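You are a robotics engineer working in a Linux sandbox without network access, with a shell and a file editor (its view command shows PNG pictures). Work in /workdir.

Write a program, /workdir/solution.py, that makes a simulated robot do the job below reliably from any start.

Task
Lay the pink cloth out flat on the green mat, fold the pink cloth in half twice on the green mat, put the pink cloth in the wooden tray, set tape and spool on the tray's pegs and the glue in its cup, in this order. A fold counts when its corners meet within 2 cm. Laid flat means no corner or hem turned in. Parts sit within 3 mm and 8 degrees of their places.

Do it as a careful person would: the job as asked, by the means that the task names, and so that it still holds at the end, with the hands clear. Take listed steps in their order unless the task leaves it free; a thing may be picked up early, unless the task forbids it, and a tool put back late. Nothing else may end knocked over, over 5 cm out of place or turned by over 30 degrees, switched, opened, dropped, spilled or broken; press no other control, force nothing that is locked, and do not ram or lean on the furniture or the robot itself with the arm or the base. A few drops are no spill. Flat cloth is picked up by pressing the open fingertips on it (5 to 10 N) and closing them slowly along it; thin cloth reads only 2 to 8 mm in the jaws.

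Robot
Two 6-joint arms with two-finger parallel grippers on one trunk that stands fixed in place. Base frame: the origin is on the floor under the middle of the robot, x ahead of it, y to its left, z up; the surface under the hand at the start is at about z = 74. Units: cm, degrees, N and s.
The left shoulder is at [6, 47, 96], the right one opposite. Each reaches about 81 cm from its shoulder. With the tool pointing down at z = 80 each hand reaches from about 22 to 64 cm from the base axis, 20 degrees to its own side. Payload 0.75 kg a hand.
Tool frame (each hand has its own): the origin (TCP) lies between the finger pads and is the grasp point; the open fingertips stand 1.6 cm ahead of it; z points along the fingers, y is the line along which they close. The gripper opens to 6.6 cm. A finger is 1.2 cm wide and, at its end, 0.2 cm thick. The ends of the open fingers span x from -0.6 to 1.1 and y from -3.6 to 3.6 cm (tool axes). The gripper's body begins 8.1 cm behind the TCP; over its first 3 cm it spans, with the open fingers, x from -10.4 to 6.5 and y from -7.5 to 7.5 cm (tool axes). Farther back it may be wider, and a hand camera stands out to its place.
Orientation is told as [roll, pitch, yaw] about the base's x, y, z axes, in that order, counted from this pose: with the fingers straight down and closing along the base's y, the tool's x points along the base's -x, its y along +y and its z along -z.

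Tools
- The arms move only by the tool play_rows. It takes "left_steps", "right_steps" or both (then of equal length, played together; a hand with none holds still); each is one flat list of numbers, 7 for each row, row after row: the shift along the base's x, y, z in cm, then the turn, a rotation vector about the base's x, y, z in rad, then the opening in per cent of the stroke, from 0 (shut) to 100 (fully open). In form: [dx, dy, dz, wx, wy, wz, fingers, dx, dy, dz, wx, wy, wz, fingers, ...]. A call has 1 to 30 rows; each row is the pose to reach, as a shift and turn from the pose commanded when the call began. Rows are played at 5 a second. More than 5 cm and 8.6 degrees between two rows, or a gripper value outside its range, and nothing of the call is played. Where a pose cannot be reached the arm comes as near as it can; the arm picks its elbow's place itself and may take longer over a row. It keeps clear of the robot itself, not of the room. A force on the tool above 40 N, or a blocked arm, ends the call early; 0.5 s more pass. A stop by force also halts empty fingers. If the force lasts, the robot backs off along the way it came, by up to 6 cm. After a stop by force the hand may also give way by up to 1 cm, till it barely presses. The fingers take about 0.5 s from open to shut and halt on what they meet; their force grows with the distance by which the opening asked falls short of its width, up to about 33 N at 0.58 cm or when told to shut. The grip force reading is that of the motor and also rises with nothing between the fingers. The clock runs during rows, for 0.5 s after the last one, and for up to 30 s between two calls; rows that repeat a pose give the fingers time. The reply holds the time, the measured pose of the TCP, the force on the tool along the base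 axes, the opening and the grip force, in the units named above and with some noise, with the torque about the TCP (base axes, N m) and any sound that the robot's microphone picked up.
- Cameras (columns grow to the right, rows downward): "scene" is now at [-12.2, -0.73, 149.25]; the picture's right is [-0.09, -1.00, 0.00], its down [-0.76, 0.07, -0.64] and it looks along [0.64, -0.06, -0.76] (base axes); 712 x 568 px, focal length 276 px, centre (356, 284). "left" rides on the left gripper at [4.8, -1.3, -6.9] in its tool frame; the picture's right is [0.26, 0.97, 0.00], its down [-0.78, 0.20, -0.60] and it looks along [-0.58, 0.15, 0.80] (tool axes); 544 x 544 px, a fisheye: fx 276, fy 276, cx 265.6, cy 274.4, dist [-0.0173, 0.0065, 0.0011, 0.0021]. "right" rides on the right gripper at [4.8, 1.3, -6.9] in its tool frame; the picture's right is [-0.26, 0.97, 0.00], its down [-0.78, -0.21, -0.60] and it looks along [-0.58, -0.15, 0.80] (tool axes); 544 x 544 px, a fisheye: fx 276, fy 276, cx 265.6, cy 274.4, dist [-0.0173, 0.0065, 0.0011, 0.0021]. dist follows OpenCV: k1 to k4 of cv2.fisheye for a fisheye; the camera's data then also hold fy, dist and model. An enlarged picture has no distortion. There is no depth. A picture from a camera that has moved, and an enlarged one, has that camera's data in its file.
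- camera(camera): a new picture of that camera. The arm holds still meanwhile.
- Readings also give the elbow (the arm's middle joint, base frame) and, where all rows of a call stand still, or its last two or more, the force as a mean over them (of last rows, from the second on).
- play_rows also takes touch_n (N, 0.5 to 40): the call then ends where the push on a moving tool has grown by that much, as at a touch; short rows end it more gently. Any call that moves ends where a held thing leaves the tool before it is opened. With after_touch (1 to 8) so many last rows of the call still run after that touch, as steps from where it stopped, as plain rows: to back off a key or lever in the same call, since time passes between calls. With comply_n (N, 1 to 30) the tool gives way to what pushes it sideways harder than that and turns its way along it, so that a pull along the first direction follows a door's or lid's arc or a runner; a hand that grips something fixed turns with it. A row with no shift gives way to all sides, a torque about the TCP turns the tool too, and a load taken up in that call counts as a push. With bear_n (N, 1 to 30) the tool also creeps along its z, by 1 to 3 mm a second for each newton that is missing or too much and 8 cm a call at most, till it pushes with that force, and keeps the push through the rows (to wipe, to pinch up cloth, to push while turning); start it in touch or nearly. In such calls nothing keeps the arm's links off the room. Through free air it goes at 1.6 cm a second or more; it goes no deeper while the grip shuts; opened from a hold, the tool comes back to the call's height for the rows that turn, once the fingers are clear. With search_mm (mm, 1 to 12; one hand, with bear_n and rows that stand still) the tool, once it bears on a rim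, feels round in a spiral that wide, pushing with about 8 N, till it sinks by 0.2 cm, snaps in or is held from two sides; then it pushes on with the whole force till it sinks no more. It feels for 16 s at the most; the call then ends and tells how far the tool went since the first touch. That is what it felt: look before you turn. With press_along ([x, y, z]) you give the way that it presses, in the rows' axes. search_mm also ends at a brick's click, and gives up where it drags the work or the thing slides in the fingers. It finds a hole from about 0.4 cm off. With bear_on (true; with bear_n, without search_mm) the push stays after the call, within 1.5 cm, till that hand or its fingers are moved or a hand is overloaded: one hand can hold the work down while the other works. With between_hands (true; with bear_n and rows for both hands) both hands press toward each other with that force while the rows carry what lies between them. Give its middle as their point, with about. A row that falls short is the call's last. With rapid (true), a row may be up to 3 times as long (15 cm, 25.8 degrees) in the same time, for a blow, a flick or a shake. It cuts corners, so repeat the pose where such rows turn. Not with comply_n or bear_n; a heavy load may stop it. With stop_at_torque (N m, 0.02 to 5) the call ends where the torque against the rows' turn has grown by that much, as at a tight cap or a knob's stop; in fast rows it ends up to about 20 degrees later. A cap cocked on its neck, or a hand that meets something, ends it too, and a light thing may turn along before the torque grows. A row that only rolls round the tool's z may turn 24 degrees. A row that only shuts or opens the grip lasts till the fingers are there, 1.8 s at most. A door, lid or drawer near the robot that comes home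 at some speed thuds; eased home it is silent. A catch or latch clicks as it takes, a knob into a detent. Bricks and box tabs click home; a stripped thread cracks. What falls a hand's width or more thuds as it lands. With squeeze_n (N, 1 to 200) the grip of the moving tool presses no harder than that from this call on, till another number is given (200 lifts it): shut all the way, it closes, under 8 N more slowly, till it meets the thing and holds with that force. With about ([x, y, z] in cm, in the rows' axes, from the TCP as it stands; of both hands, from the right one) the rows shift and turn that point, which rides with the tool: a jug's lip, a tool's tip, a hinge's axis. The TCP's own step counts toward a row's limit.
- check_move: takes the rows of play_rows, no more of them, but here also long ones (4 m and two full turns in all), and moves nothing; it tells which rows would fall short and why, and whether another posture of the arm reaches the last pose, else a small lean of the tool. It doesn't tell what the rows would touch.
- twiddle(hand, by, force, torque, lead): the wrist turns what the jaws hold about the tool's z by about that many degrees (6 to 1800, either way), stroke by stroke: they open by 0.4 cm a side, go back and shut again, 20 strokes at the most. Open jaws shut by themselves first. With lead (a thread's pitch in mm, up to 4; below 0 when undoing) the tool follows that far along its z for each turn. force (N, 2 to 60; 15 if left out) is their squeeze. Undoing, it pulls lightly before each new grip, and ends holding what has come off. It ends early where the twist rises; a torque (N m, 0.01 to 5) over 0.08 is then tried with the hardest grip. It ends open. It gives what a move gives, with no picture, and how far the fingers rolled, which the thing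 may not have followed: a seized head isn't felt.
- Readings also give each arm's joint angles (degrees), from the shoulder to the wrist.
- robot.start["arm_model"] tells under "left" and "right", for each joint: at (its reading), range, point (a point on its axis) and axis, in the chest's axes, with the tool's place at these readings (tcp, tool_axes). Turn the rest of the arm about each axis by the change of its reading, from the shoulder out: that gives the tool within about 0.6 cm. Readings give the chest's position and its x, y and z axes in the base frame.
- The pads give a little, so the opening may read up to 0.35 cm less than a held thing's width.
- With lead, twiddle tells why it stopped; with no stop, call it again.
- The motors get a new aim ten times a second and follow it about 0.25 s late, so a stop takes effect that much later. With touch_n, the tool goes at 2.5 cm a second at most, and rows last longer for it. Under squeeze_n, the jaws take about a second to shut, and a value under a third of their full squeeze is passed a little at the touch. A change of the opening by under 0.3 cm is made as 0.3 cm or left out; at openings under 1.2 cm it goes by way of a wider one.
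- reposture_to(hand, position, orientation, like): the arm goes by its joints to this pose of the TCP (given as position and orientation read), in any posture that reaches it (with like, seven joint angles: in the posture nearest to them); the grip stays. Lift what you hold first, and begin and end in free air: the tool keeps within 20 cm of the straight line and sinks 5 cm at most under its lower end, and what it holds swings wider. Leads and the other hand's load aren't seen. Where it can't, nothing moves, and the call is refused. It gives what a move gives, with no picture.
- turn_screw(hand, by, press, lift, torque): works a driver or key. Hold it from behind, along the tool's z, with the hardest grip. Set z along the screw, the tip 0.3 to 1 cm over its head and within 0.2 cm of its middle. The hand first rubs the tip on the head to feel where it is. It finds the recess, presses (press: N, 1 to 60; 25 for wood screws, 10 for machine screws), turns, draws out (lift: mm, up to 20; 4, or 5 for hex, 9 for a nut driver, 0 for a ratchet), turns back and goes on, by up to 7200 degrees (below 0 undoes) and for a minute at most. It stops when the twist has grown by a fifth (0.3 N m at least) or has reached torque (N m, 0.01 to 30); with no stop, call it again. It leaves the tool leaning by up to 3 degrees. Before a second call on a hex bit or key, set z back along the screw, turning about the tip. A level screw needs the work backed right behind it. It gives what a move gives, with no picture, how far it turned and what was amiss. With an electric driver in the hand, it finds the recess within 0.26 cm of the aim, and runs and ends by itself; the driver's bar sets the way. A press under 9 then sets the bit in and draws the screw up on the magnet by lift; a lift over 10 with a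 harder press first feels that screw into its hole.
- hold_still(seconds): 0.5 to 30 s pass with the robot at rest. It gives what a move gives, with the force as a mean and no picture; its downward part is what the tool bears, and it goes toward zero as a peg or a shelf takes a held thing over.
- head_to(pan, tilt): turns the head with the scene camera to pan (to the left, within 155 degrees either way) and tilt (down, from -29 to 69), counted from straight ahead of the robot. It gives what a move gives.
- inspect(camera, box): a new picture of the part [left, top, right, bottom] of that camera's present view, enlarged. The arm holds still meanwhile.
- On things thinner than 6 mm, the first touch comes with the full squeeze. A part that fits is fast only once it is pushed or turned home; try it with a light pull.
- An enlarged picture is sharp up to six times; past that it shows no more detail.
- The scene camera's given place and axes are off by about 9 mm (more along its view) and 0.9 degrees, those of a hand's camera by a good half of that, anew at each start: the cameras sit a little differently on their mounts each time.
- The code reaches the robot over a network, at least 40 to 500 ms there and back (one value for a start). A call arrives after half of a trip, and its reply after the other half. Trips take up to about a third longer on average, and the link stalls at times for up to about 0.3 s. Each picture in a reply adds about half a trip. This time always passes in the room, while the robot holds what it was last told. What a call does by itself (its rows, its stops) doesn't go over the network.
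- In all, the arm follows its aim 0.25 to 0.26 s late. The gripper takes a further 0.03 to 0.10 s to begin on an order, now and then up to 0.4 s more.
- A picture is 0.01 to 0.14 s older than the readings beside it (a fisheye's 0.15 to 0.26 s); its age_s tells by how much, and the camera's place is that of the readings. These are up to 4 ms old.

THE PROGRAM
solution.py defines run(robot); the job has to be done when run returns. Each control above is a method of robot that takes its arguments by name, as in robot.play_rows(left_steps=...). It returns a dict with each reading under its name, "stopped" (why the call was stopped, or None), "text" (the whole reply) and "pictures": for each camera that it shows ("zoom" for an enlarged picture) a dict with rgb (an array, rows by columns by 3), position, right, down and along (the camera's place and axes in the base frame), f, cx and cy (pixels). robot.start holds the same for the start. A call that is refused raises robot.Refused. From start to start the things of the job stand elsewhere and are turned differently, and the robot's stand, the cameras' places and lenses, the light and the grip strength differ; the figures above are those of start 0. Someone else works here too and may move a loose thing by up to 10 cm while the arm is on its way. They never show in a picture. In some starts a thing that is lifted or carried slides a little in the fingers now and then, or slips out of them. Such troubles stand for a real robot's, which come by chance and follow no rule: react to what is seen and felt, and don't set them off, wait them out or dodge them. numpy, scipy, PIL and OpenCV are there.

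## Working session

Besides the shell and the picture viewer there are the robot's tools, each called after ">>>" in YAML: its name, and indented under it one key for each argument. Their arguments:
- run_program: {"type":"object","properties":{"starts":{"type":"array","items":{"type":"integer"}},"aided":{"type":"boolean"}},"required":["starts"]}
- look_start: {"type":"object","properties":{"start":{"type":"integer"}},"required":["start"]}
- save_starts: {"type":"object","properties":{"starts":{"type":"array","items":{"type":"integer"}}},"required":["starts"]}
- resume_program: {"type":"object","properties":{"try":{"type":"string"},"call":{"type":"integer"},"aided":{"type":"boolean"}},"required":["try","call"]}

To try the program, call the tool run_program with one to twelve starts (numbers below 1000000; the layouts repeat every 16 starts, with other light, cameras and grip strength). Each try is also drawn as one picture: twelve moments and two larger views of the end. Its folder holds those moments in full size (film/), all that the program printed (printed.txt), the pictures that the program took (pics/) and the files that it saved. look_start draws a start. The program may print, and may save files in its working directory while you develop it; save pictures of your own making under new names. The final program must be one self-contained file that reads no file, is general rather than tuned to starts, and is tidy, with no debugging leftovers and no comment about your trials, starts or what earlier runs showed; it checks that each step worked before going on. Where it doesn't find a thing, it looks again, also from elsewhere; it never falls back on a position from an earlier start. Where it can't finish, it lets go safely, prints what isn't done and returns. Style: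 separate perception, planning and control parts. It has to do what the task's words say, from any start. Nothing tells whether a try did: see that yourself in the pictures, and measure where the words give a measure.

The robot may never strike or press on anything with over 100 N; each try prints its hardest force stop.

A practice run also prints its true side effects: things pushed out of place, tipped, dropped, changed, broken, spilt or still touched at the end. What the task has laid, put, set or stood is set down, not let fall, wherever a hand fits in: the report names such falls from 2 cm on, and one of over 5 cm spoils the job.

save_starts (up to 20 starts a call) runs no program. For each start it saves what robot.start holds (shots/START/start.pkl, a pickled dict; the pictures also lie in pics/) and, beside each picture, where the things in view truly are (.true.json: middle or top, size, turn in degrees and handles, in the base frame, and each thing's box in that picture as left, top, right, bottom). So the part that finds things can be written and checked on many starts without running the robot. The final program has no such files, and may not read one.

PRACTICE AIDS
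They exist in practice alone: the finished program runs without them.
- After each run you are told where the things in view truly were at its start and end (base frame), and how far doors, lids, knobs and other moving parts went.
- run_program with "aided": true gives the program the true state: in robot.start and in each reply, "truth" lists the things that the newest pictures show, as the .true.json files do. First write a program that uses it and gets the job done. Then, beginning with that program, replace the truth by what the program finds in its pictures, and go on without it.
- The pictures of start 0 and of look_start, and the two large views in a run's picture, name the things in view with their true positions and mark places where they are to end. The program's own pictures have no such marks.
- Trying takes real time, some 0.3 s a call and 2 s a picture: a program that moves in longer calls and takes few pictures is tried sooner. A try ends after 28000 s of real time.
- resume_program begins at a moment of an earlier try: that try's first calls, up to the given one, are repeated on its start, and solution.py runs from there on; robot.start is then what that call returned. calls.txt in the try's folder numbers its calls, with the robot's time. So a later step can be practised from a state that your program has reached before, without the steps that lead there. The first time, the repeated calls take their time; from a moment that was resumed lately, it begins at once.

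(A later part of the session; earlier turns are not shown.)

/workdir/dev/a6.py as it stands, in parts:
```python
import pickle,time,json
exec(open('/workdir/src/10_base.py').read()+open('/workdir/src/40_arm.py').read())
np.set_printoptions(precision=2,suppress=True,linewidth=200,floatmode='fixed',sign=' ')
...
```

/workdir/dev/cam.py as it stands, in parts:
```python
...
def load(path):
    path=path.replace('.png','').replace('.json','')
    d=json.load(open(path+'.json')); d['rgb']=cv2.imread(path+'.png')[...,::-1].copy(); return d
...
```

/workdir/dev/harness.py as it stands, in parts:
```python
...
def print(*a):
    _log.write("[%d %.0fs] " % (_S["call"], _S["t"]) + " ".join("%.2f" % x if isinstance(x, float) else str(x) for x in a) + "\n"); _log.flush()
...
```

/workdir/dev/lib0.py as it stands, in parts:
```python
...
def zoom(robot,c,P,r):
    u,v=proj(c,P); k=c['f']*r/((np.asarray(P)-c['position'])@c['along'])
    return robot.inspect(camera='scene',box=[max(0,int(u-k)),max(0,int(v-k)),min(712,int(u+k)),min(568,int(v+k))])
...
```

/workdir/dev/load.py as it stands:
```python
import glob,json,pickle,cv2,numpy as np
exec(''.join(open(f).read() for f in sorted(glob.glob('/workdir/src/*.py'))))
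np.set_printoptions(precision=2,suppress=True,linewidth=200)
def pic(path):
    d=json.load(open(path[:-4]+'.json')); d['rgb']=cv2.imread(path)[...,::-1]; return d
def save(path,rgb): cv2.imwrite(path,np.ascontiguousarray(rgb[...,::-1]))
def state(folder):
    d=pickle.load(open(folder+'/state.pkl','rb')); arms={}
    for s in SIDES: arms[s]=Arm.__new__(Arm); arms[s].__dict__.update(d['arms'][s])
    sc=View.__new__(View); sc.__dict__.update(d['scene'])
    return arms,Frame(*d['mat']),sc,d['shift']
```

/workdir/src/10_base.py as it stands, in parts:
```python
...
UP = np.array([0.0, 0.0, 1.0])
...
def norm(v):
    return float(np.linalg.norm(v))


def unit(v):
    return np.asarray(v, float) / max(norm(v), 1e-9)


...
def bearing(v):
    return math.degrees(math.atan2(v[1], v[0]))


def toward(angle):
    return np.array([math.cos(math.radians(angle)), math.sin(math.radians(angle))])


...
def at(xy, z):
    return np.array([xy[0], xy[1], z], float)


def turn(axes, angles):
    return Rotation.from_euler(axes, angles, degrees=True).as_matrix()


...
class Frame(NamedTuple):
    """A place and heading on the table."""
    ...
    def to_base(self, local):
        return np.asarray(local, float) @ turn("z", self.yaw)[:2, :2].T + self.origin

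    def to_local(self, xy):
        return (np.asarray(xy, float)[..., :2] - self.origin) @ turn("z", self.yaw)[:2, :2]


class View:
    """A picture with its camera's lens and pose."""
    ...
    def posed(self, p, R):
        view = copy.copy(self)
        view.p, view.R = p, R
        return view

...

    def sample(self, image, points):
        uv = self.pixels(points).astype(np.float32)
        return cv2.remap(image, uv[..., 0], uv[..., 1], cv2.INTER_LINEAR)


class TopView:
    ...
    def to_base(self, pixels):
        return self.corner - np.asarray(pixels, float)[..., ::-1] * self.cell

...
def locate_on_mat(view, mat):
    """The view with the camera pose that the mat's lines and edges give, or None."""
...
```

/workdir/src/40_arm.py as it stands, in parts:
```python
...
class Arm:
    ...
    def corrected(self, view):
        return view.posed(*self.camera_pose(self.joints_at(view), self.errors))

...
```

View /tmp/m.png

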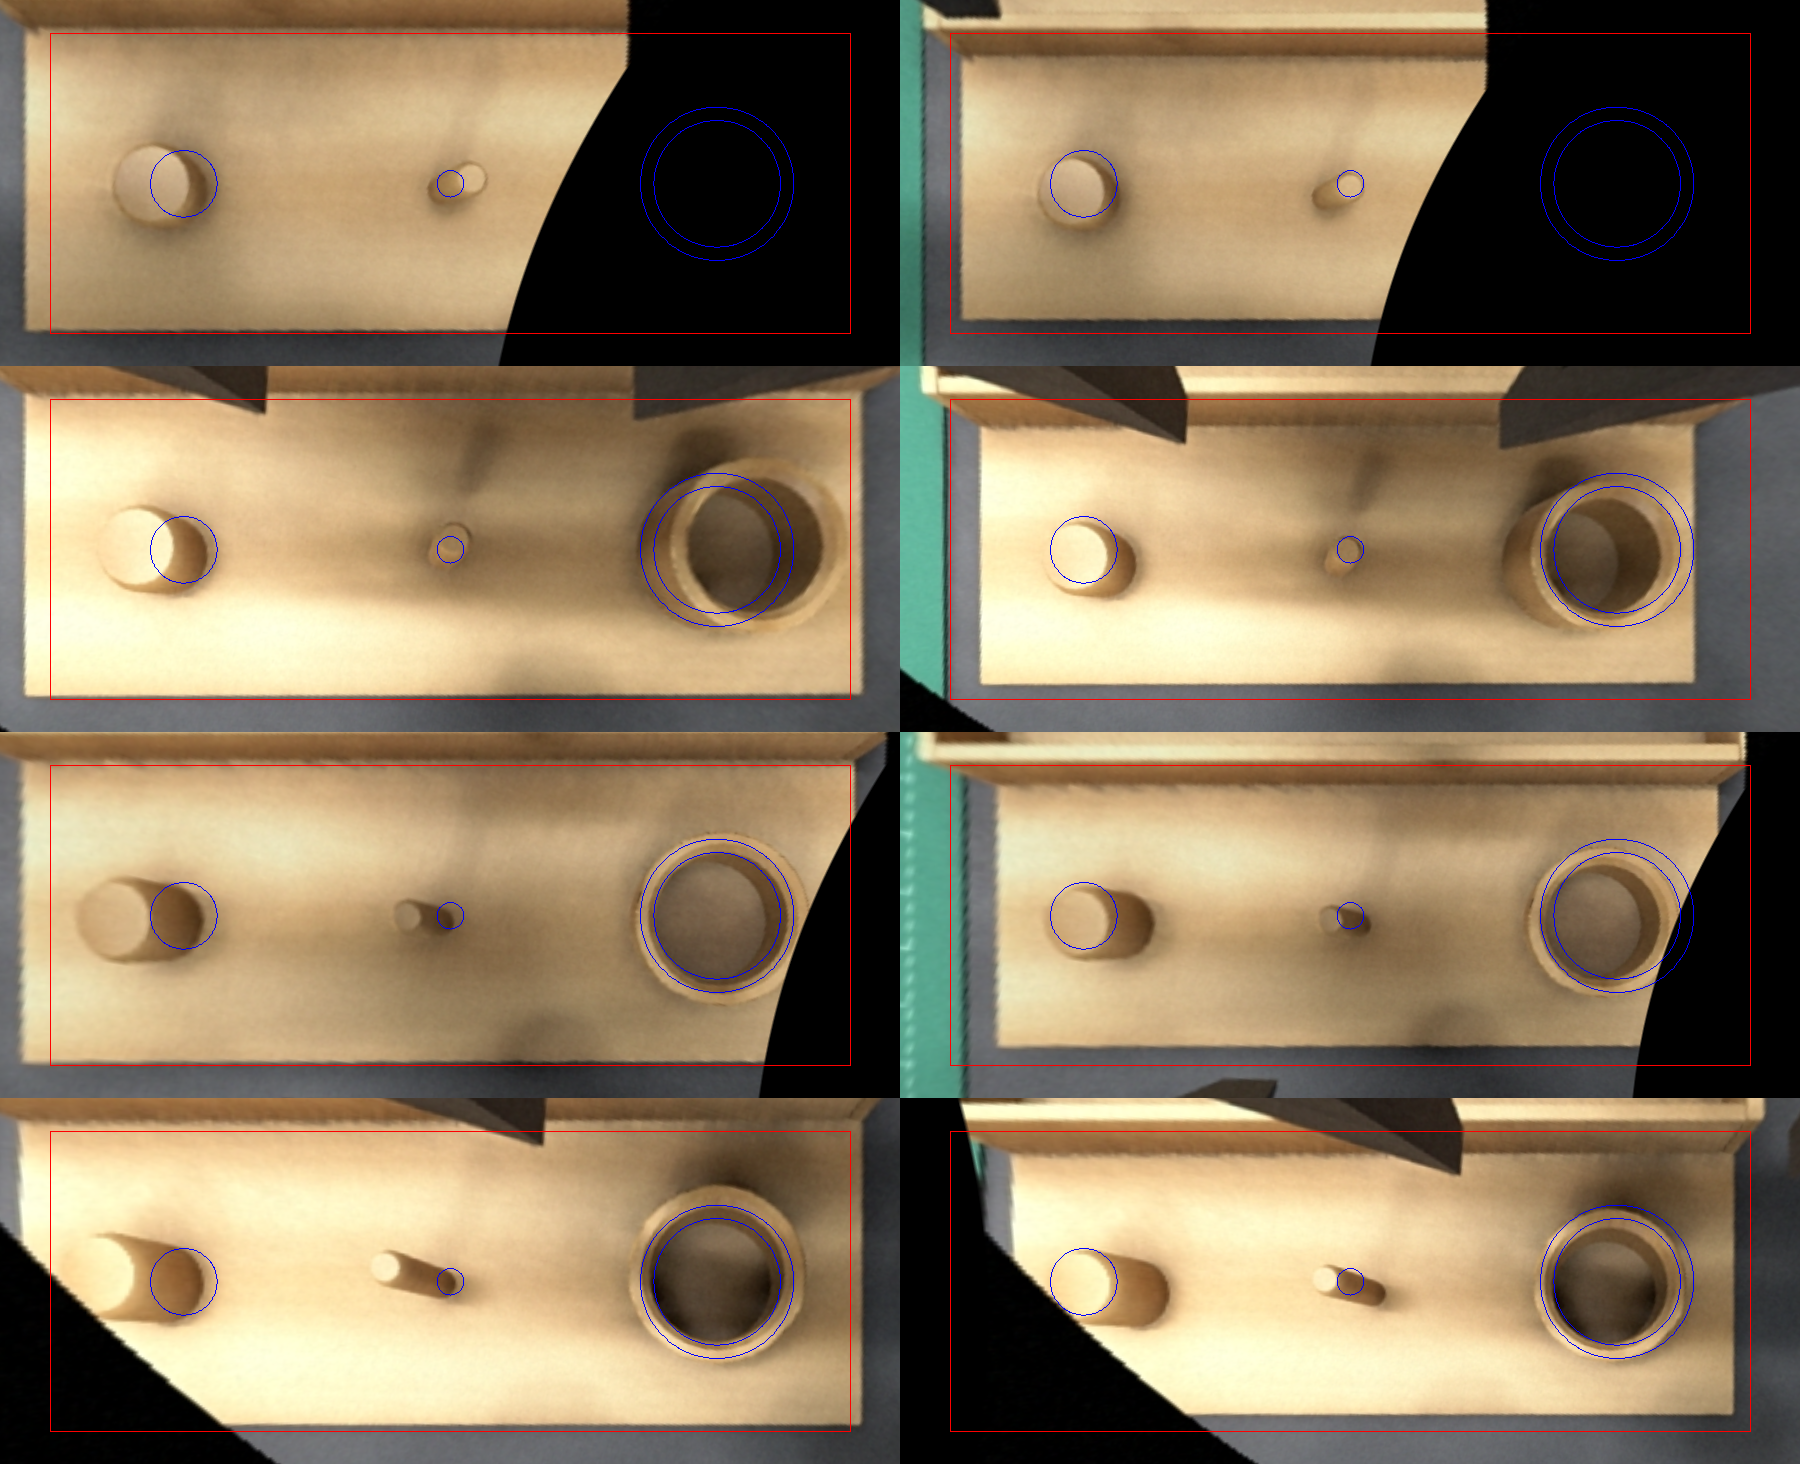

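```bash
cd /workdir; cat > src/30_part_vision.py <<'E'

# ======================================================================== perception: tray and parts

def fit_edges(view, edges, start, spread, reaches):
    """Moves a model until its edges lie on the picture's.

    edges(x) gives points on the model's edges and the edges' directions. spread is how far each
    parameter is expected to be from start. Returns the parameters and the share of points that fit.
    """
    image = np.log(cv2.GaussianBlur(view.rgb.astype(np.float32), (0, 0), 0.8) + 30.0)
    x = np.array(start, float)
    for reach in reaches:
        points, ways = edges(x)
        pixels = view.pixels(points)
        ways = view.pixels(points + 0.01 * ways) - pixels
        normals = ways[:, ::-1] * [1, -1] / np.maximum(np.linalg.norm(ways, axis=1, keepdims=True), 1e-9)
        steps = np.arange(-reach - 1.0, reach + 1.1, 0.25)
        lines = (pixels[:, None] + steps[:, None] * normals[:, None]).astype(np.float32)
        profiles = cv2.remap(image, lines[..., 0], lines[..., 1], cv2.INTER_CUBIC, borderMode=cv2.BORDER_REPLICATE)
        contrast = np.linalg.norm(profiles[:, 8:] - profiles[:, :-8], axis=2)
        best = (np.sqrt(contrast) * np.exp(-0.3 * (steps[4:-4] / reach) ** 2)).argmax(1)
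        targets = pixels + steps[4:-4][best, None] * normals
        weights = np.clip(contrast[np.arange(len(best)), best] / 0.15 - 0.3, 0.0, 1.0) * view.shows(points)

        def misses(x):
            return ((view.pixels(edges(x)[0]) - targets) * normals).sum(1)

        def misfit(x):
            scale = reach / 3.0
            squashed = np.sign(misses(x)) * np.sqrt(np.log1p((misses(x) / scale) ** 2))
            return np.r_[weights * squashed, (x - start) / spread]

        x = least_squares(misfit, x, x_scale=spread, max_nfev=12).x
    return x, np.sum((np.abs(misses(x)) < 1.5) & (weights > 0.2)) / max(view.shows(points).sum(), 0.3 * len(points))


def segment(a, b, count):
    a, b = np.asarray(a, float), np.asarray(b, float)
    return np.linspace(a, b, count), np.tile(unit(b - a), (count, 1))


def arc(centre, radius, facing=0.0, half=175.0, count=36):
    angles = np.radians(facing + np.linspace(-half, half, count))
    out = np.c_[np.cos(angles), np.sin(angles), np.zeros(count)]
    return centre + radius * out, np.cross(UP, out)


def joined(pieces):
    return tuple(np.vstack(column) for column in zip(*pieces))
E
python3 - <<'E'
s=open('/workdir/src/10_base.py').read()
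s=s.replace('''    def sample(self, image, points):''','''    def shows(self, points):
        """Which points lie within the picture, and within a fisheye's circle."""
        pixels = self.pixels(points)
        inside = np.all((pixels > 4) & (pixels < np.array(self.rgb.shape[1::-1]) - 5), -1)
        return inside & (self.lens is None or np.linalg.norm(pixels - self.centre, axis=-1) < 1.05 * self.f)

    def sample(self, image, points):''')
open('/workdir/src/10_base.py','w').write(s)
E
cat > dev/t2.py <<'E'
exec(open('/workdir/dev/load.py').read())
import sys
res={}
for run in sorted(glob.glob('runs/042_start*')):
    arms,mat,sc,shift=state(run)
    fs=sorted(glob.glob(f'{run}/pics/*right.png'))[-9:]
    T=Frame(mat.to_base([7,-37]),mat.yaw)
    def base(x,e):
        f=Frame(x[:2],x[2]); p,w=e; return np.c_[f.to_base(p[:,:2]),p[:,2]],w@turn('z',x[2]).T
    plate=joined([segment((-21.5,-12,74.3),(-21.5,12,74.3),40),segment((-21,12.5,74.3),(-13.5,12.5,74.3),20),segment((-21,-12.5,74.3),(-13.5,-12.5,74.3),20)])
    V=[]
    for k,f in enumerate(fs):
        v=arms['right'].corrected(View(pic(f))); l=locate_on_mat(v,mat)
        x,q=fit_edges(v,lambda x:base(x,plate),np.r_[T.origin,T.yaw],np.array([1,1,2.]),(10,5,2.5))
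        print(run,k,T.to_local(x[:2]),'%.2f q %.2f'%(x[2]-T.yaw,q), l and (l.p-v.p))
        V.append((v,x))
    # rays to features
    for name,y,z,r in (('thick',8,76.4,.9),('thin',0,77.5,.32),('cupin',-8,76.5,1.9),('cupout',-8,76.5,2.3)):
        A=[];B=[];R=[]
        for v,x in V:
            c=np.r_[Frame(x[:2],x[2]).to_base([-17,y]),z]
            if not v.shows(c[None]+[[2,0,0],[-2,0,0],[0,2,0],[0,-2,0]]).all() or v.p[2]>95: continue
            u,q=fit_edges(v,lambda u:arc(np.r_[u[:2],z],u[2]),np.r_[c[:2],r],np.array([1,1,.3]),(4,3,2))
            if q<0.6: continue
            F=Frame(x[:2],x[2]); cam=np.r_[F.to_local(v.p),v.p[2]]; pt=np.r_[F.to_local(u[:2]),z]; d=unit(pt-cam)
            M=np.eye(3)-np.outer(d,d); A.append(M); B.append(M@cam); R.append((u[2],cam[2]))
        if len(A)>1:
            p=np.linalg.lstsq(np.vstack(A),np.hstack(B),rcond=None)[0]; print('  ',name,p,len(A),np.array([a*(h-p[2])/(h-z) for a,h in R]))
E
python3 dev/t2.py
```

```text
runs/042_start0 0 [0.05 0.2 ] -0.01 q 1.00 [ 0.02  0.08 -0.05]
runs/042_start0 1 [0.1  0.17] -0.05 q 1.00 [-0.07  0.09 -0.04]
runs/042_start0 2 [0.14 0.23] -0.00 q 0.97 [-0.03 -0.02  0.05]
runs/042_start0 3 [0.12 0.24] 0.03 q 1.00 [ 0.08 -0.07  0.01]
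runs/042_start0 4 [0.07 0.3 ] -0.00 q 1.00 [ 0.    0.13 -0.09]
runs/042_start0 5 [0.09 0.26] 0.04 q 1.00 None
runs/042_start0 6 [0.14 0.19] -0.01 q 1.00 None
runs/042_start0 7 [-0.08  0.28] 0.01 q 1.00 None
runs/042_start0 8 [0.01 0.25] 0.06 q 1.00 [0.04 0.04 0.09]
   thick [-17.27   8.12  76.35] 6 [0.97 0.96 0.97 0.97 0.98 1.27]
   thin [-17.28  -0.01  77.48] 4 [0.32 0.37 0.39 0.33]
   cupin [-17.02  -7.98  76.41] 4 [2.12 1.97 1.95 2.  ]
   cupout [-17.1   -8.07  76.44] 4 [2.15 2.1  2.09 2.14]
runs/042_start1 0 [0.05 0.19] -0.06 q 1.00 [ 0.03  0.04 -0.02]
runs/042_start1 1 [0.11 0.13] -0.11 q 1.00 [-0.07  0.06  0.01]
runs/042_start1 2 [0.17 0.17] -0.02 q 0.96 [-0.05  0.02  0.03]
runs/042_start1 3 [0.2  0.21] -0.05 q 0.85 [ 0.01 -0.03 -0.03]
runs/042_start1 4 [0.07 0.29] -0.03 q 1.00 [ 0.04  0.14 -0.09]
runs/042_start1 5 [0.12 0.19] 0.02 q 1.00 None
runs/042_start1 6 [0.21 0.13] -0.04 q 1.00 None
runs/042_start1 7 [-0.1   0.23] 0.05 q 1.00 None
runs/042_start1 8 [0.02 0.21] 0.07 q 1.00 [0.04 0.06 0.05]
   thick [-17.29   8.12  76.38] 6 [0.97 0.96 0.97 0.97 0.98 1.32]
   thin [-17.24  -0.01  77.43] 5 [0.32 0.36 0.36 0.35 0.33]
   cupin [-17.01  -8.01  76.17] 5 [1.96 2.   2.01 1.97 2.05]
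   cupout [-17.1   -8.11  76.39] 5 [2.19 2.15 2.16 2.11 2.14]
runs/042_start3 0 [0.05 0.23] -0.00 q 1.00 [ 0.04  0.04 -0.01]
runs/042_start3 1 [0.1  0.29] 0.06 q 1.00 [-0.06  0.02  0.01]
runs/042_start3 2 [0.15 0.17] 0.03 q 0.88 [-0.03  0.01  0.08]
runs/042_start3 3 [0.11 0.05] -0.02 q 1.00 [ 0.07 -0.01  0.01]
runs/042_start3 4 [0.09 0.18] -0.00 q 1.00 [-0.    0.1  -0.06]
runs/042_start3 5 [0.04 0.09] 0.02 q 1.00 None
runs/042_start3 6 [ 0.11 -0.04] -0.05 q 1.00 None
runs/042_start3 7 [-0.07  0.13] 0.07 q 1.00 None
runs/042_start3 8 [0.02 0.  ] -0.01 q 1.00 [0.02 0.09 0.14]
   thick [-17.26   8.16  76.25] 6 [0.97 0.96 1.02 0.97 0.98 1.2 ]
   thin [-17.24   0.06  77.34] 4 [0.36 0.33 0.34 0.32]
   cupin [-17.01  -8.06  76.32] 3 [2.06 1.97 2.03]
   cupout [-17.11  -8.1   76.36] 3 [2.23 2.12 2.15]
runs/042_start9 0 [0.05 0.25] 0.03 q 1.00 [ 0.03  0.06 -0.03]
runs/042_start9 1 [0.12 0.26] -0.00 q 1.00 [-0.07  0.02 -0.01]
runs/042_start9 2 [0.09 0.28] -0.01 q 0.94 [-0.   -0.05  0.03]
runs/042_start9 3 [0.06 0.33] -0.01 q 0.96 [ 0.01 -0.06 -0.05]
runs/042_start9 4 [0.05 0.32] -0.03 q 0.92 [ 0.03  0.15 -0.03]
runs/042_start9 5 [0.04 0.29] 0.09 q 1.00 None
runs/042_start9 6 [0.05 0.24] -0.01 q 0.98 None
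runs/042_start9 7 [-0.06  0.18] -0.01 q 1.00 None
runs/042_start9 8 [-0.02  0.19] -0.05 q 1.00 [0.   0.1  0.07]
   thick [-17.27   8.09  76.37] 6 [0.97 0.96 0.98 0.97 0.98 1.36]
   thin [-17.22  -0.03  77.38] 4 [0.33 0.32 0.36 0.34]
   cupin [-16.95  -8.05  76.21] 5 [2.04 1.99 2.01 1.97 2.03]
   cupout [-17.08  -8.07  76.44] 5 [2.18 2.11 2.11 2.09 2.1 ]
```

```bash
cd /workdir; sed -i 's|image = np.log(cv2.GaussianBlur(view.rgb.astype(np.float32), (0, 0), 0.8) + 30.0)|image = cv2.GaussianBlur(view.rgb.astype(np.float32), (0, 0), 0.8)|; s|weights = np.clip(contrast\[np.arange(len(best)), best\] / 0.15 - 0.3, 0.0, 1.0) \* view.shows(points)|clarity = contrast.max(1) / (profiles.mean((1, 2)) + 30.0)\n        weights = np.clip(clarity / 0.15 - 0.3, 0.0, 1.0) * view.shows(points)|' src/30_part_vision.py
cat > dev/t3.py <<'E'
exec(open('/workdir/dev/load.py').read())
def draw(im,v,pts,k,off=(0,0),col=(0,0,255)):
    for u in v.pixels(pts): cv2.circle(im,tuple((((u+.5-off)*k-.5)*16).round().astype(int).tolist()),14,col,-1,cv2.LINE_AA,4)
out=[]
for run in sorted(glob.glob('runs/042_start*')):
    arms,mat,sc,shift=state(run)
    f=sorted(glob.glob(f'{run}/pics/*zoom.png'))[-1]
    v=View(pic(f)).posed(sc.p,sc.R)
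    T=Frame(mat.to_base([7,-37]),mat.yaw)
    def base(x,e):
        f=Frame(x[:2],x[2]); p,w=e; return np.c_[f.to_base(p[:,:2])*1,p[:,2]+(x[3] if len(x)>3 else 0)],w@turn('z',x[2]).T
    plate=joined([segment((-21.5,-12,74.3),(-21.5,12,74.3),40),segment((-21,12.5,74.3),(-13.5,12.5,74.3),20),segment((-21,-12.5,74.3),(-13.5,-12.5,74.3),20),
      segment((-12.5,-12,77.5),(-12.5,12,77.5),30),segment((-12,-12.5,77.5),(0,-12.5,77.5),20),segment((-11,12,77.5),(0,12,77.5),20),segment((-12,-11,77.5),(-12,11,77.5),30)])
    x,q=fit_edges(v,lambda x:base(x,plate),np.r_[T.origin,T.yaw,0],np.array([1,1,2.,.3]),(16,8,4,2.5))
    print(run,T.to_local(x[:2]),x[2]-T.yaw,x[3],q)
    im=cv2.resize(v.rgb,None,fx=2,fy=2,interpolation=cv2.INTER_CUBIC); draw(im,v,base(x,plate)[0],2)
    def cyl(c,r,z0,z1):
        cam=Frame(x[:2],x[2]).to_local(v.p); a=bearing(cam-c); s=toward(a+90)*r
        return [arc(at(c,z0),r,a,75,20),segment(at(c+s,z0+.2),at(c+s,z1-.3),8),segment(at(c-s,z0+.2),at(c-s,z1-.3),8)]
    for name,m,s0 in (('thick',lambda u:joined(cyl(u[:2],u[2],74.3,u[4])+[arc(at(u,u[4]),u[3])]),(-17.2,8.1,1.1,.97,76.4)),('thin',lambda u:joined(cyl(u[:2],u[2],74.3,u[4])+[arc(at(u,u[4]),u[3])]),(-17.2,0,.42,.33,77.4)),
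        ('cup',lambda u:joined(cyl(u[:2],u[2],74.3,u[4])+[arc(at(u,u[4]),u[3]),arc(at(u,u[4]),u[2])]),(-17.2,-8.1,2.3,1.95,76.3))):
        u,q=fit_edges(v,lambda u:base(x,m(u)),np.array(s0),np.ones(5),(5,4,2.5)); print('  ',name,u,q); draw(im,v,base(x,m(u))[0],2,col=(255,0,0))
    out.append(im[300:1000])
save('/tmp/m.png',np.vstack([o[:,:1400] for o in out[:2]]))
E
python3 dev/t3.py
```

```text
runs/042_start0 [0.45 0.36] 2.156710346204853 -0.8289841303308471 0.4942528735632184
   thick [-16.69   8.15   1.2    0.98  76.09] 0.9444444444444444
   thin [-17.01  -0.08   0.46   0.47  77.11] 0.8194444444444444
   cup [-17.32  -8.12   2.27   1.78  76.16] 0.8888888888888888
runs/042_start1 [0.27 0.43] 1.9416116042201588 -0.7089178250728023 0.5174418604651163
   thick [-16.67   8.12   1.21   0.97  76.06] 0.8333333333333334
   thin [-16.94  -0.09   0.45   0.33  77.28] 0.8611111111111112
   cup [-17.22  -8.11   2.27   1.78  76.15] 0.8888888888888888
runs/042_start3 [0.32 0.39] 2.0847757561704876 -0.7454163527511944 0.47126436781609193
   thick [-16.63   7.98   1.33   0.89  75.95] 0.7222222222222222
   thin [-16.92  -0.09   0.46   0.36  77.32] 0.9861111111111112
   cup [-17.23  -8.1    2.25   1.78  76.16] 0.9259259259259259
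runs/042_start9 [0.35 0.35] 1.8264260830756038 -0.7366581289726454 0.4915254237288136
   thick [-16.74   8.17   1.19   0.98  76.09] 0.9722222222222222
   thin [-17.01  -0.08   0.46   0.38  77.31] 0.7777777777777778
   cup [-17.28  -8.11   2.28   1.78  76.14] 0.8703703703703703
```

View /tmp/m.png

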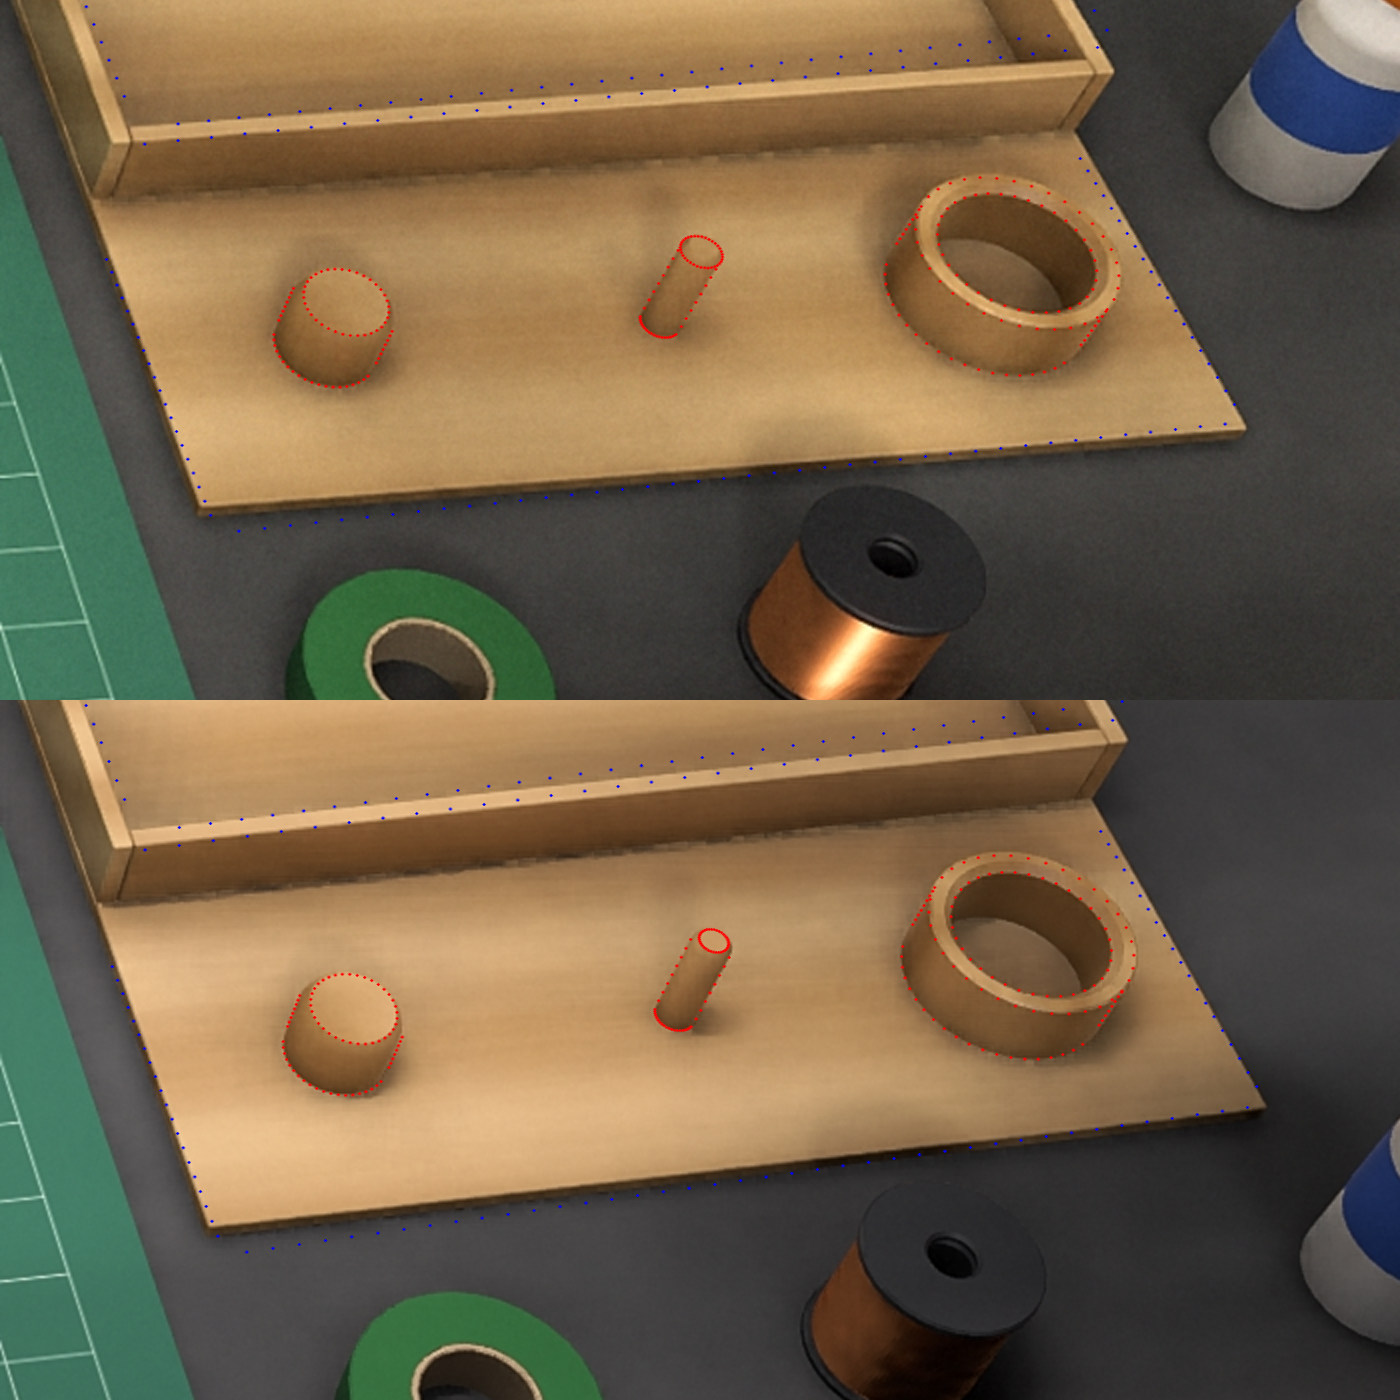

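```bash
cd /workdir; python3 - <<'E'
s=open('dev/t3.py').read()
s=s.replace(""",
      segment((-12.5,-12,77.5),(-12.5,12,77.5),30),segment((-12,-12.5,77.5),(0,-12.5,77.5),20),segment((-11,12,77.5),(0,12,77.5),20),segment((-12,-11,77.5),(-12,11,77.5),30)])""","])")
s=s.replace("np.array([1,1,2.,.3])","np.array([1,1,2.,.001])")
s=s.replace("    def cyl(","""    rim=lambda u:joined([segment((u[0],-12,u[1]),(u[0],12,u[1]),30),segment((-12,-12.5,u[1]),(0,-12.5,u[1]),20),segment((-11,12,u[1]),(0,12,u[1]),20),segment((u[0]+.5,-11,u[1]),(u[0]+.5,11,u[1]),30)])
    u,q=fit_edges(v,lambda u:base(x,rim(u)),np.array([-12.5,76.6]),np.ones(2),(8,4,2.5)); print('  rim',u,q); draw(im,v,base(x,rim(u))[0],2)
    def cyl(""")
s=s.replace("(-17.2,8.1,1.1,.97,76.4)","(-17.2,8.1,1.15,.97,76.3)").replace("(-17.2,-8.1,2.3,1.95,76.3)","(-17.2,-8.1,2.3,1.8,76.3)")
open('dev/t3.py','w').write(s)
E
python3 dev/t3.py; python3 dev/t2.py | grep -v runs
```

```text
runs/042_start0 [0.22 0.13] -0.002182109806262628 -5.387836069186392e-05 0.75
  rim [-12.47  76.44] 1.0
   thick [-17.31   8.18   1.18   0.97  76.08] 0.9583333333333334
   thin [-17.32   0.02   0.45   0.33  77.27] 0.8472222222222222
   cup [-17.32  -7.94   2.25   1.76  76.14] 0.8888888888888888
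runs/042_start1 [0.2  0.14] -0.0024283554222591652 -5.274427991664623e-05 0.75
  rim [-12.47  76.43] 0.9893617021276596
   thick [-17.31   8.18   1.18   0.97  76.07] 0.9583333333333334
   thin [-17.31   0.02   0.45   0.32  77.26] 0.8472222222222222
   cup [-17.31  -7.93   2.25   1.76  76.13] 0.8888888888888888
runs/042_start3 [0.21 0.13] 0.021534675181384744 -4.992517251284251e-05 0.75
  rim [-12.45  76.44] 0.9894736842105263
   thick [-17.3    8.18   1.18   0.97  76.08] 0.9583333333333334
   thin [-17.3    0.02   0.45   0.35  77.28] 0.9861111111111112
   cup [-17.32  -7.92   2.23   1.76  76.14] 0.9629629629629629
runs/042_start9 [0.21 0.12] -0.01097633471113646 -5.4273246317835974e-05 0.75
  rim [-12.47  76.44] 1.0
   thick [-17.31   8.18   1.18   0.97  76.07] 0.9861111111111112
   thin [-17.3    0.01   0.45   0.33  77.18] 0.7916666666666666
   cup [-17.32  -7.95   2.26   1.76  76.12] 0.8888888888888888
   thick [-17.29   8.14  76.34] 6 [0.96 0.96 0.96 0.96 0.98 1.24]
   thin [-17.29  -0.01  77.5 ] 4 [0.31 0.37 0.41 0.32]
   cupin [-17.06  -8.01  76.41] 4 [2.12 1.97 1.97 2.01]
   cupout [-17.1   -8.11  76.39] 4 [2.16 2.12 2.1  2.26]
   thick [-17.31   8.14  76.38] 6 [0.97 0.96 0.96 0.96 0.98 1.28]
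   thin [-17.25   0.    77.42] 5 [0.32 0.35 0.36 0.35 0.32]
   cupin [-17.06  -7.97  76.41] 5 [2.13 1.97 1.98 1.97 2.02]
   cupout [-17.13  -8.1   76.4 ] 5 [2.18 2.15 2.15 2.11 2.14]
   thick [-17.27   8.18  76.25] 6 [0.96 0.95 1.01 0.98 0.98 1.18]
   thin [-17.22   0.04  77.39] 5 [0.19 0.36 0.33 0.33 0.31]
   cupin [-17.04  -8.05  76.35] 3 [2.07 1.98 2.03]
   cupout [-17.13  -8.1   76.35] 3 [2.22 2.12 2.16]
   thick [-17.3    8.11  76.37] 6 [0.97 0.95 0.96 0.97 0.97 1.3 ]
   thin [-17.22  -0.02  77.39] 3 [0.32 0.34 0.34]
   cupin [-17.02  -7.98  76.4 ] 5 [2.12 1.96 1.99 1.97 2.01]
   cupout [-17.11  -8.07  76.42] 5 [2.16 2.11 2.11 2.1  2.11]
```

View /tmp/m.png

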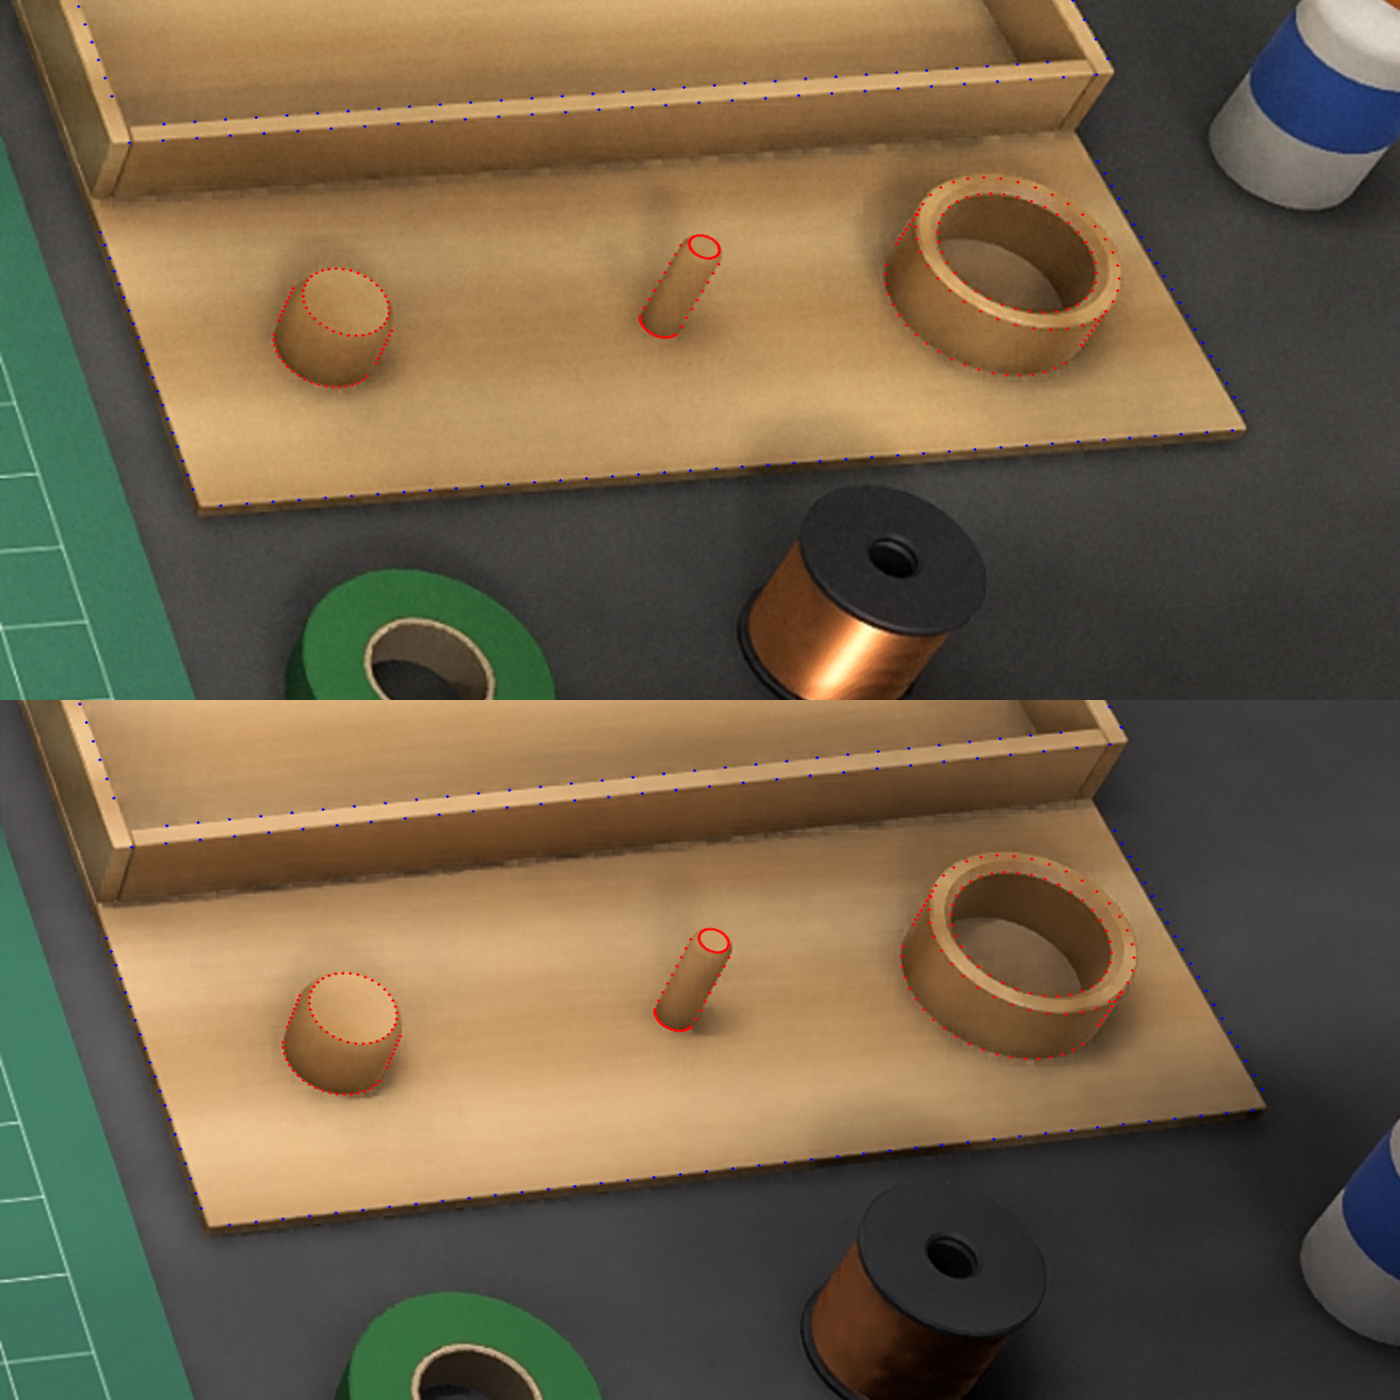

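```bash
cd /workdir; sed -i 's/74\.3/74.5/g; s/1.15,.97,76.3/1.15,.97,76.3/' dev/t3.py dev/t2.py; python3 dev/t3.py | head -10; python3 dev/t2.py | head -26
cat > dev/t4.py <<'E'
exec(open('/workdir/dev/load.py').read())
out=[]
for run,names in (('042_start3',(-2,-1)),('042_start0',(-2,-1))):
    arms,mat,sc,shift=state('runs/'+run)
    n=run.split('start')[1]
    things={t['name']:t for t in json.load(open(f'shots/{n}/pics/000_scene.true.json'))['things']}
    for name,k in (('narrow green tape roll',-1),('copper wire spool',-1),('small white glue bottle',-2)):
        v=View(pic(sorted(glob.glob(f'runs/{run}/pics/*zoom.png'))[k])).posed(sc.p,sc.R)
        c=mat.to_base(np.array(things[name]['centre'][:2])-things['green mat']['top'][:2])
        # side elevation through the axis, facing the camera
        a=bearing(v.p[:2]-c); s=toward(a+90); cell=0.02
        u,z=np.meshgrid(np.arange(-4,4,cell),np.arange(11,-3,-cell))
        P=np.dstack([c[0]+u*s[0],c[1]+u*s[1],74+z]); im=v.sample(v.rgb,P).copy()
        for zz in range(0,11): cv2.line(im,(190,int((11-zz)/cell)),(210,int((11-zz)/cell)),(255,255,0),1)
        for uu in range(-3,4): cv2.line(im,(int((uu+4)/cell),0),(int((uu+4)/cell),700),(255,0,0),1) if uu else 0
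        print(name,'elev',math.degrees(math.atan2(v.p[2]-76,norm(v.p[:2]-c))))
        out.append(im)
save('/tmp/m.png',np.vstack([np.hstack(out[:3]),np.hstack(out[3:])]))
E
python3 dev/t4.py
```

```text
runs/042_start0 [0.09 0.21] 0.0009143695879078618 -4.187629730394268e-05 0.75
  rim [-12.42  76.54] 0.9895833333333334
   thick [-17.32   8.2    1.18   0.97  76.27] 0.9583333333333334
   thin [-17.33   0.06   0.45   0.35  77.49] 0.8611111111111112
   cup [-17.33  -7.88   2.24   1.75  76.33] 0.8888888888888888
runs/042_start1 [0.09 0.21] -0.0055813713962552525 -4.2550351232233345e-05 0.75
  rim [-12.42  76.53] 0.989247311827957
   thick [-17.32   8.2    1.17   0.97  76.27] 0.9583333333333334
   thin [-17.32   0.06   0.45   0.32  77.45] 0.8611111111111112
   cup [-17.32  -7.87   2.24   1.75  76.33] 0.8981481481481481
runs/042_start0 0 [0.09 0.08] -0.02 q 1.00 [ 0.02  0.08 -0.05]
runs/042_start0 1 [0.16 0.03] -0.10 q 1.00 [-0.07  0.09 -0.04]
runs/042_start0 2 [0.21 0.19] 0.03 q 0.95 [-0.03 -0.02  0.05]
runs/042_start0 3 [0.16 0.25] 0.01 q 1.00 [ 0.08 -0.07  0.01]
runs/042_start0 4 [0.13 0.06] -0.01 q 1.00 [ 0.    0.13 -0.09]
runs/042_start0 5 [0.15 0.25] 0.02 q 1.00 None
runs/042_start0 6 [0.18 0.3 ] -0.00 q 1.00 None
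runs/042_start0 7 [-0.09  0.35] 0.02 q 0.75 None
runs/042_start0 8 [0.03 0.23] 0.07 q 1.00 [0.04 0.04 0.09]
   thick [-17.33   8.2   76.37] 6 [0.96 0.95 0.96 0.96 0.97 1.25]
   thin [-17.2    0.02  77.34] 5 [0.26 0.32 0.32 0.08 0.33]
   cupin [-17.1  -8.   76.4] 4 [2.12 1.97 1.97 2.  ]
   cupout [-17.12  -8.1   76.4 ] 4 [2.16 2.12 2.11 2.3 ]
runs/042_start1 0 [0.09 0.08] -0.06 q 1.00 [ 0.03  0.04 -0.02]
runs/042_start1 1 [0.18 0.02] -0.09 q 1.00 [-0.07  0.06  0.01]
runs/042_start1 2 [0.23 0.14] 0.01 q 0.95 [-0.05  0.02  0.03]
runs/042_start1 3 [0.24 0.15] -0.05 q 1.00 [ 0.01 -0.03 -0.03]
runs/042_start1 4 [0.12 0.07] -0.04 q 1.00 [ 0.04  0.14 -0.09]
runs/042_start1 5 [0.17 0.18] 0.00 q 1.00 None
runs/042_start1 6 [0.25 0.22] -0.05 q 1.00 None
runs/042_start1 7 [-0.12  0.3 ] 0.03 q 0.75 None
runs/042_start1 8 [0.03 0.2 ] 0.07 q 1.00 [0.04 0.06 0.05]
   thick [-17.33   8.2   76.42] 6 [0.94 0.94 0.96 0.96 0.98 1.29]
   thin [-17.18   0.08  77.22] 4 [0.34 0.36 0.1  0.33]
   cupin [-17.07  -8.02  76.34] 4 [2.16 1.98 1.98 2.02]
   cupout [-17.17  -8.1   76.38] 4 [2.18 2.14 2.11 2.13]
narrow green tape roll elev 51.872494082182705
copper wire spool elev 49.45203976896551
small white glue bottle elev 41.29921399940147
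narrow green tape roll elev 53.07784158600888
copper wire spool elev 49.443185725274866
small white glue bottle elev 40.9906523822997
```

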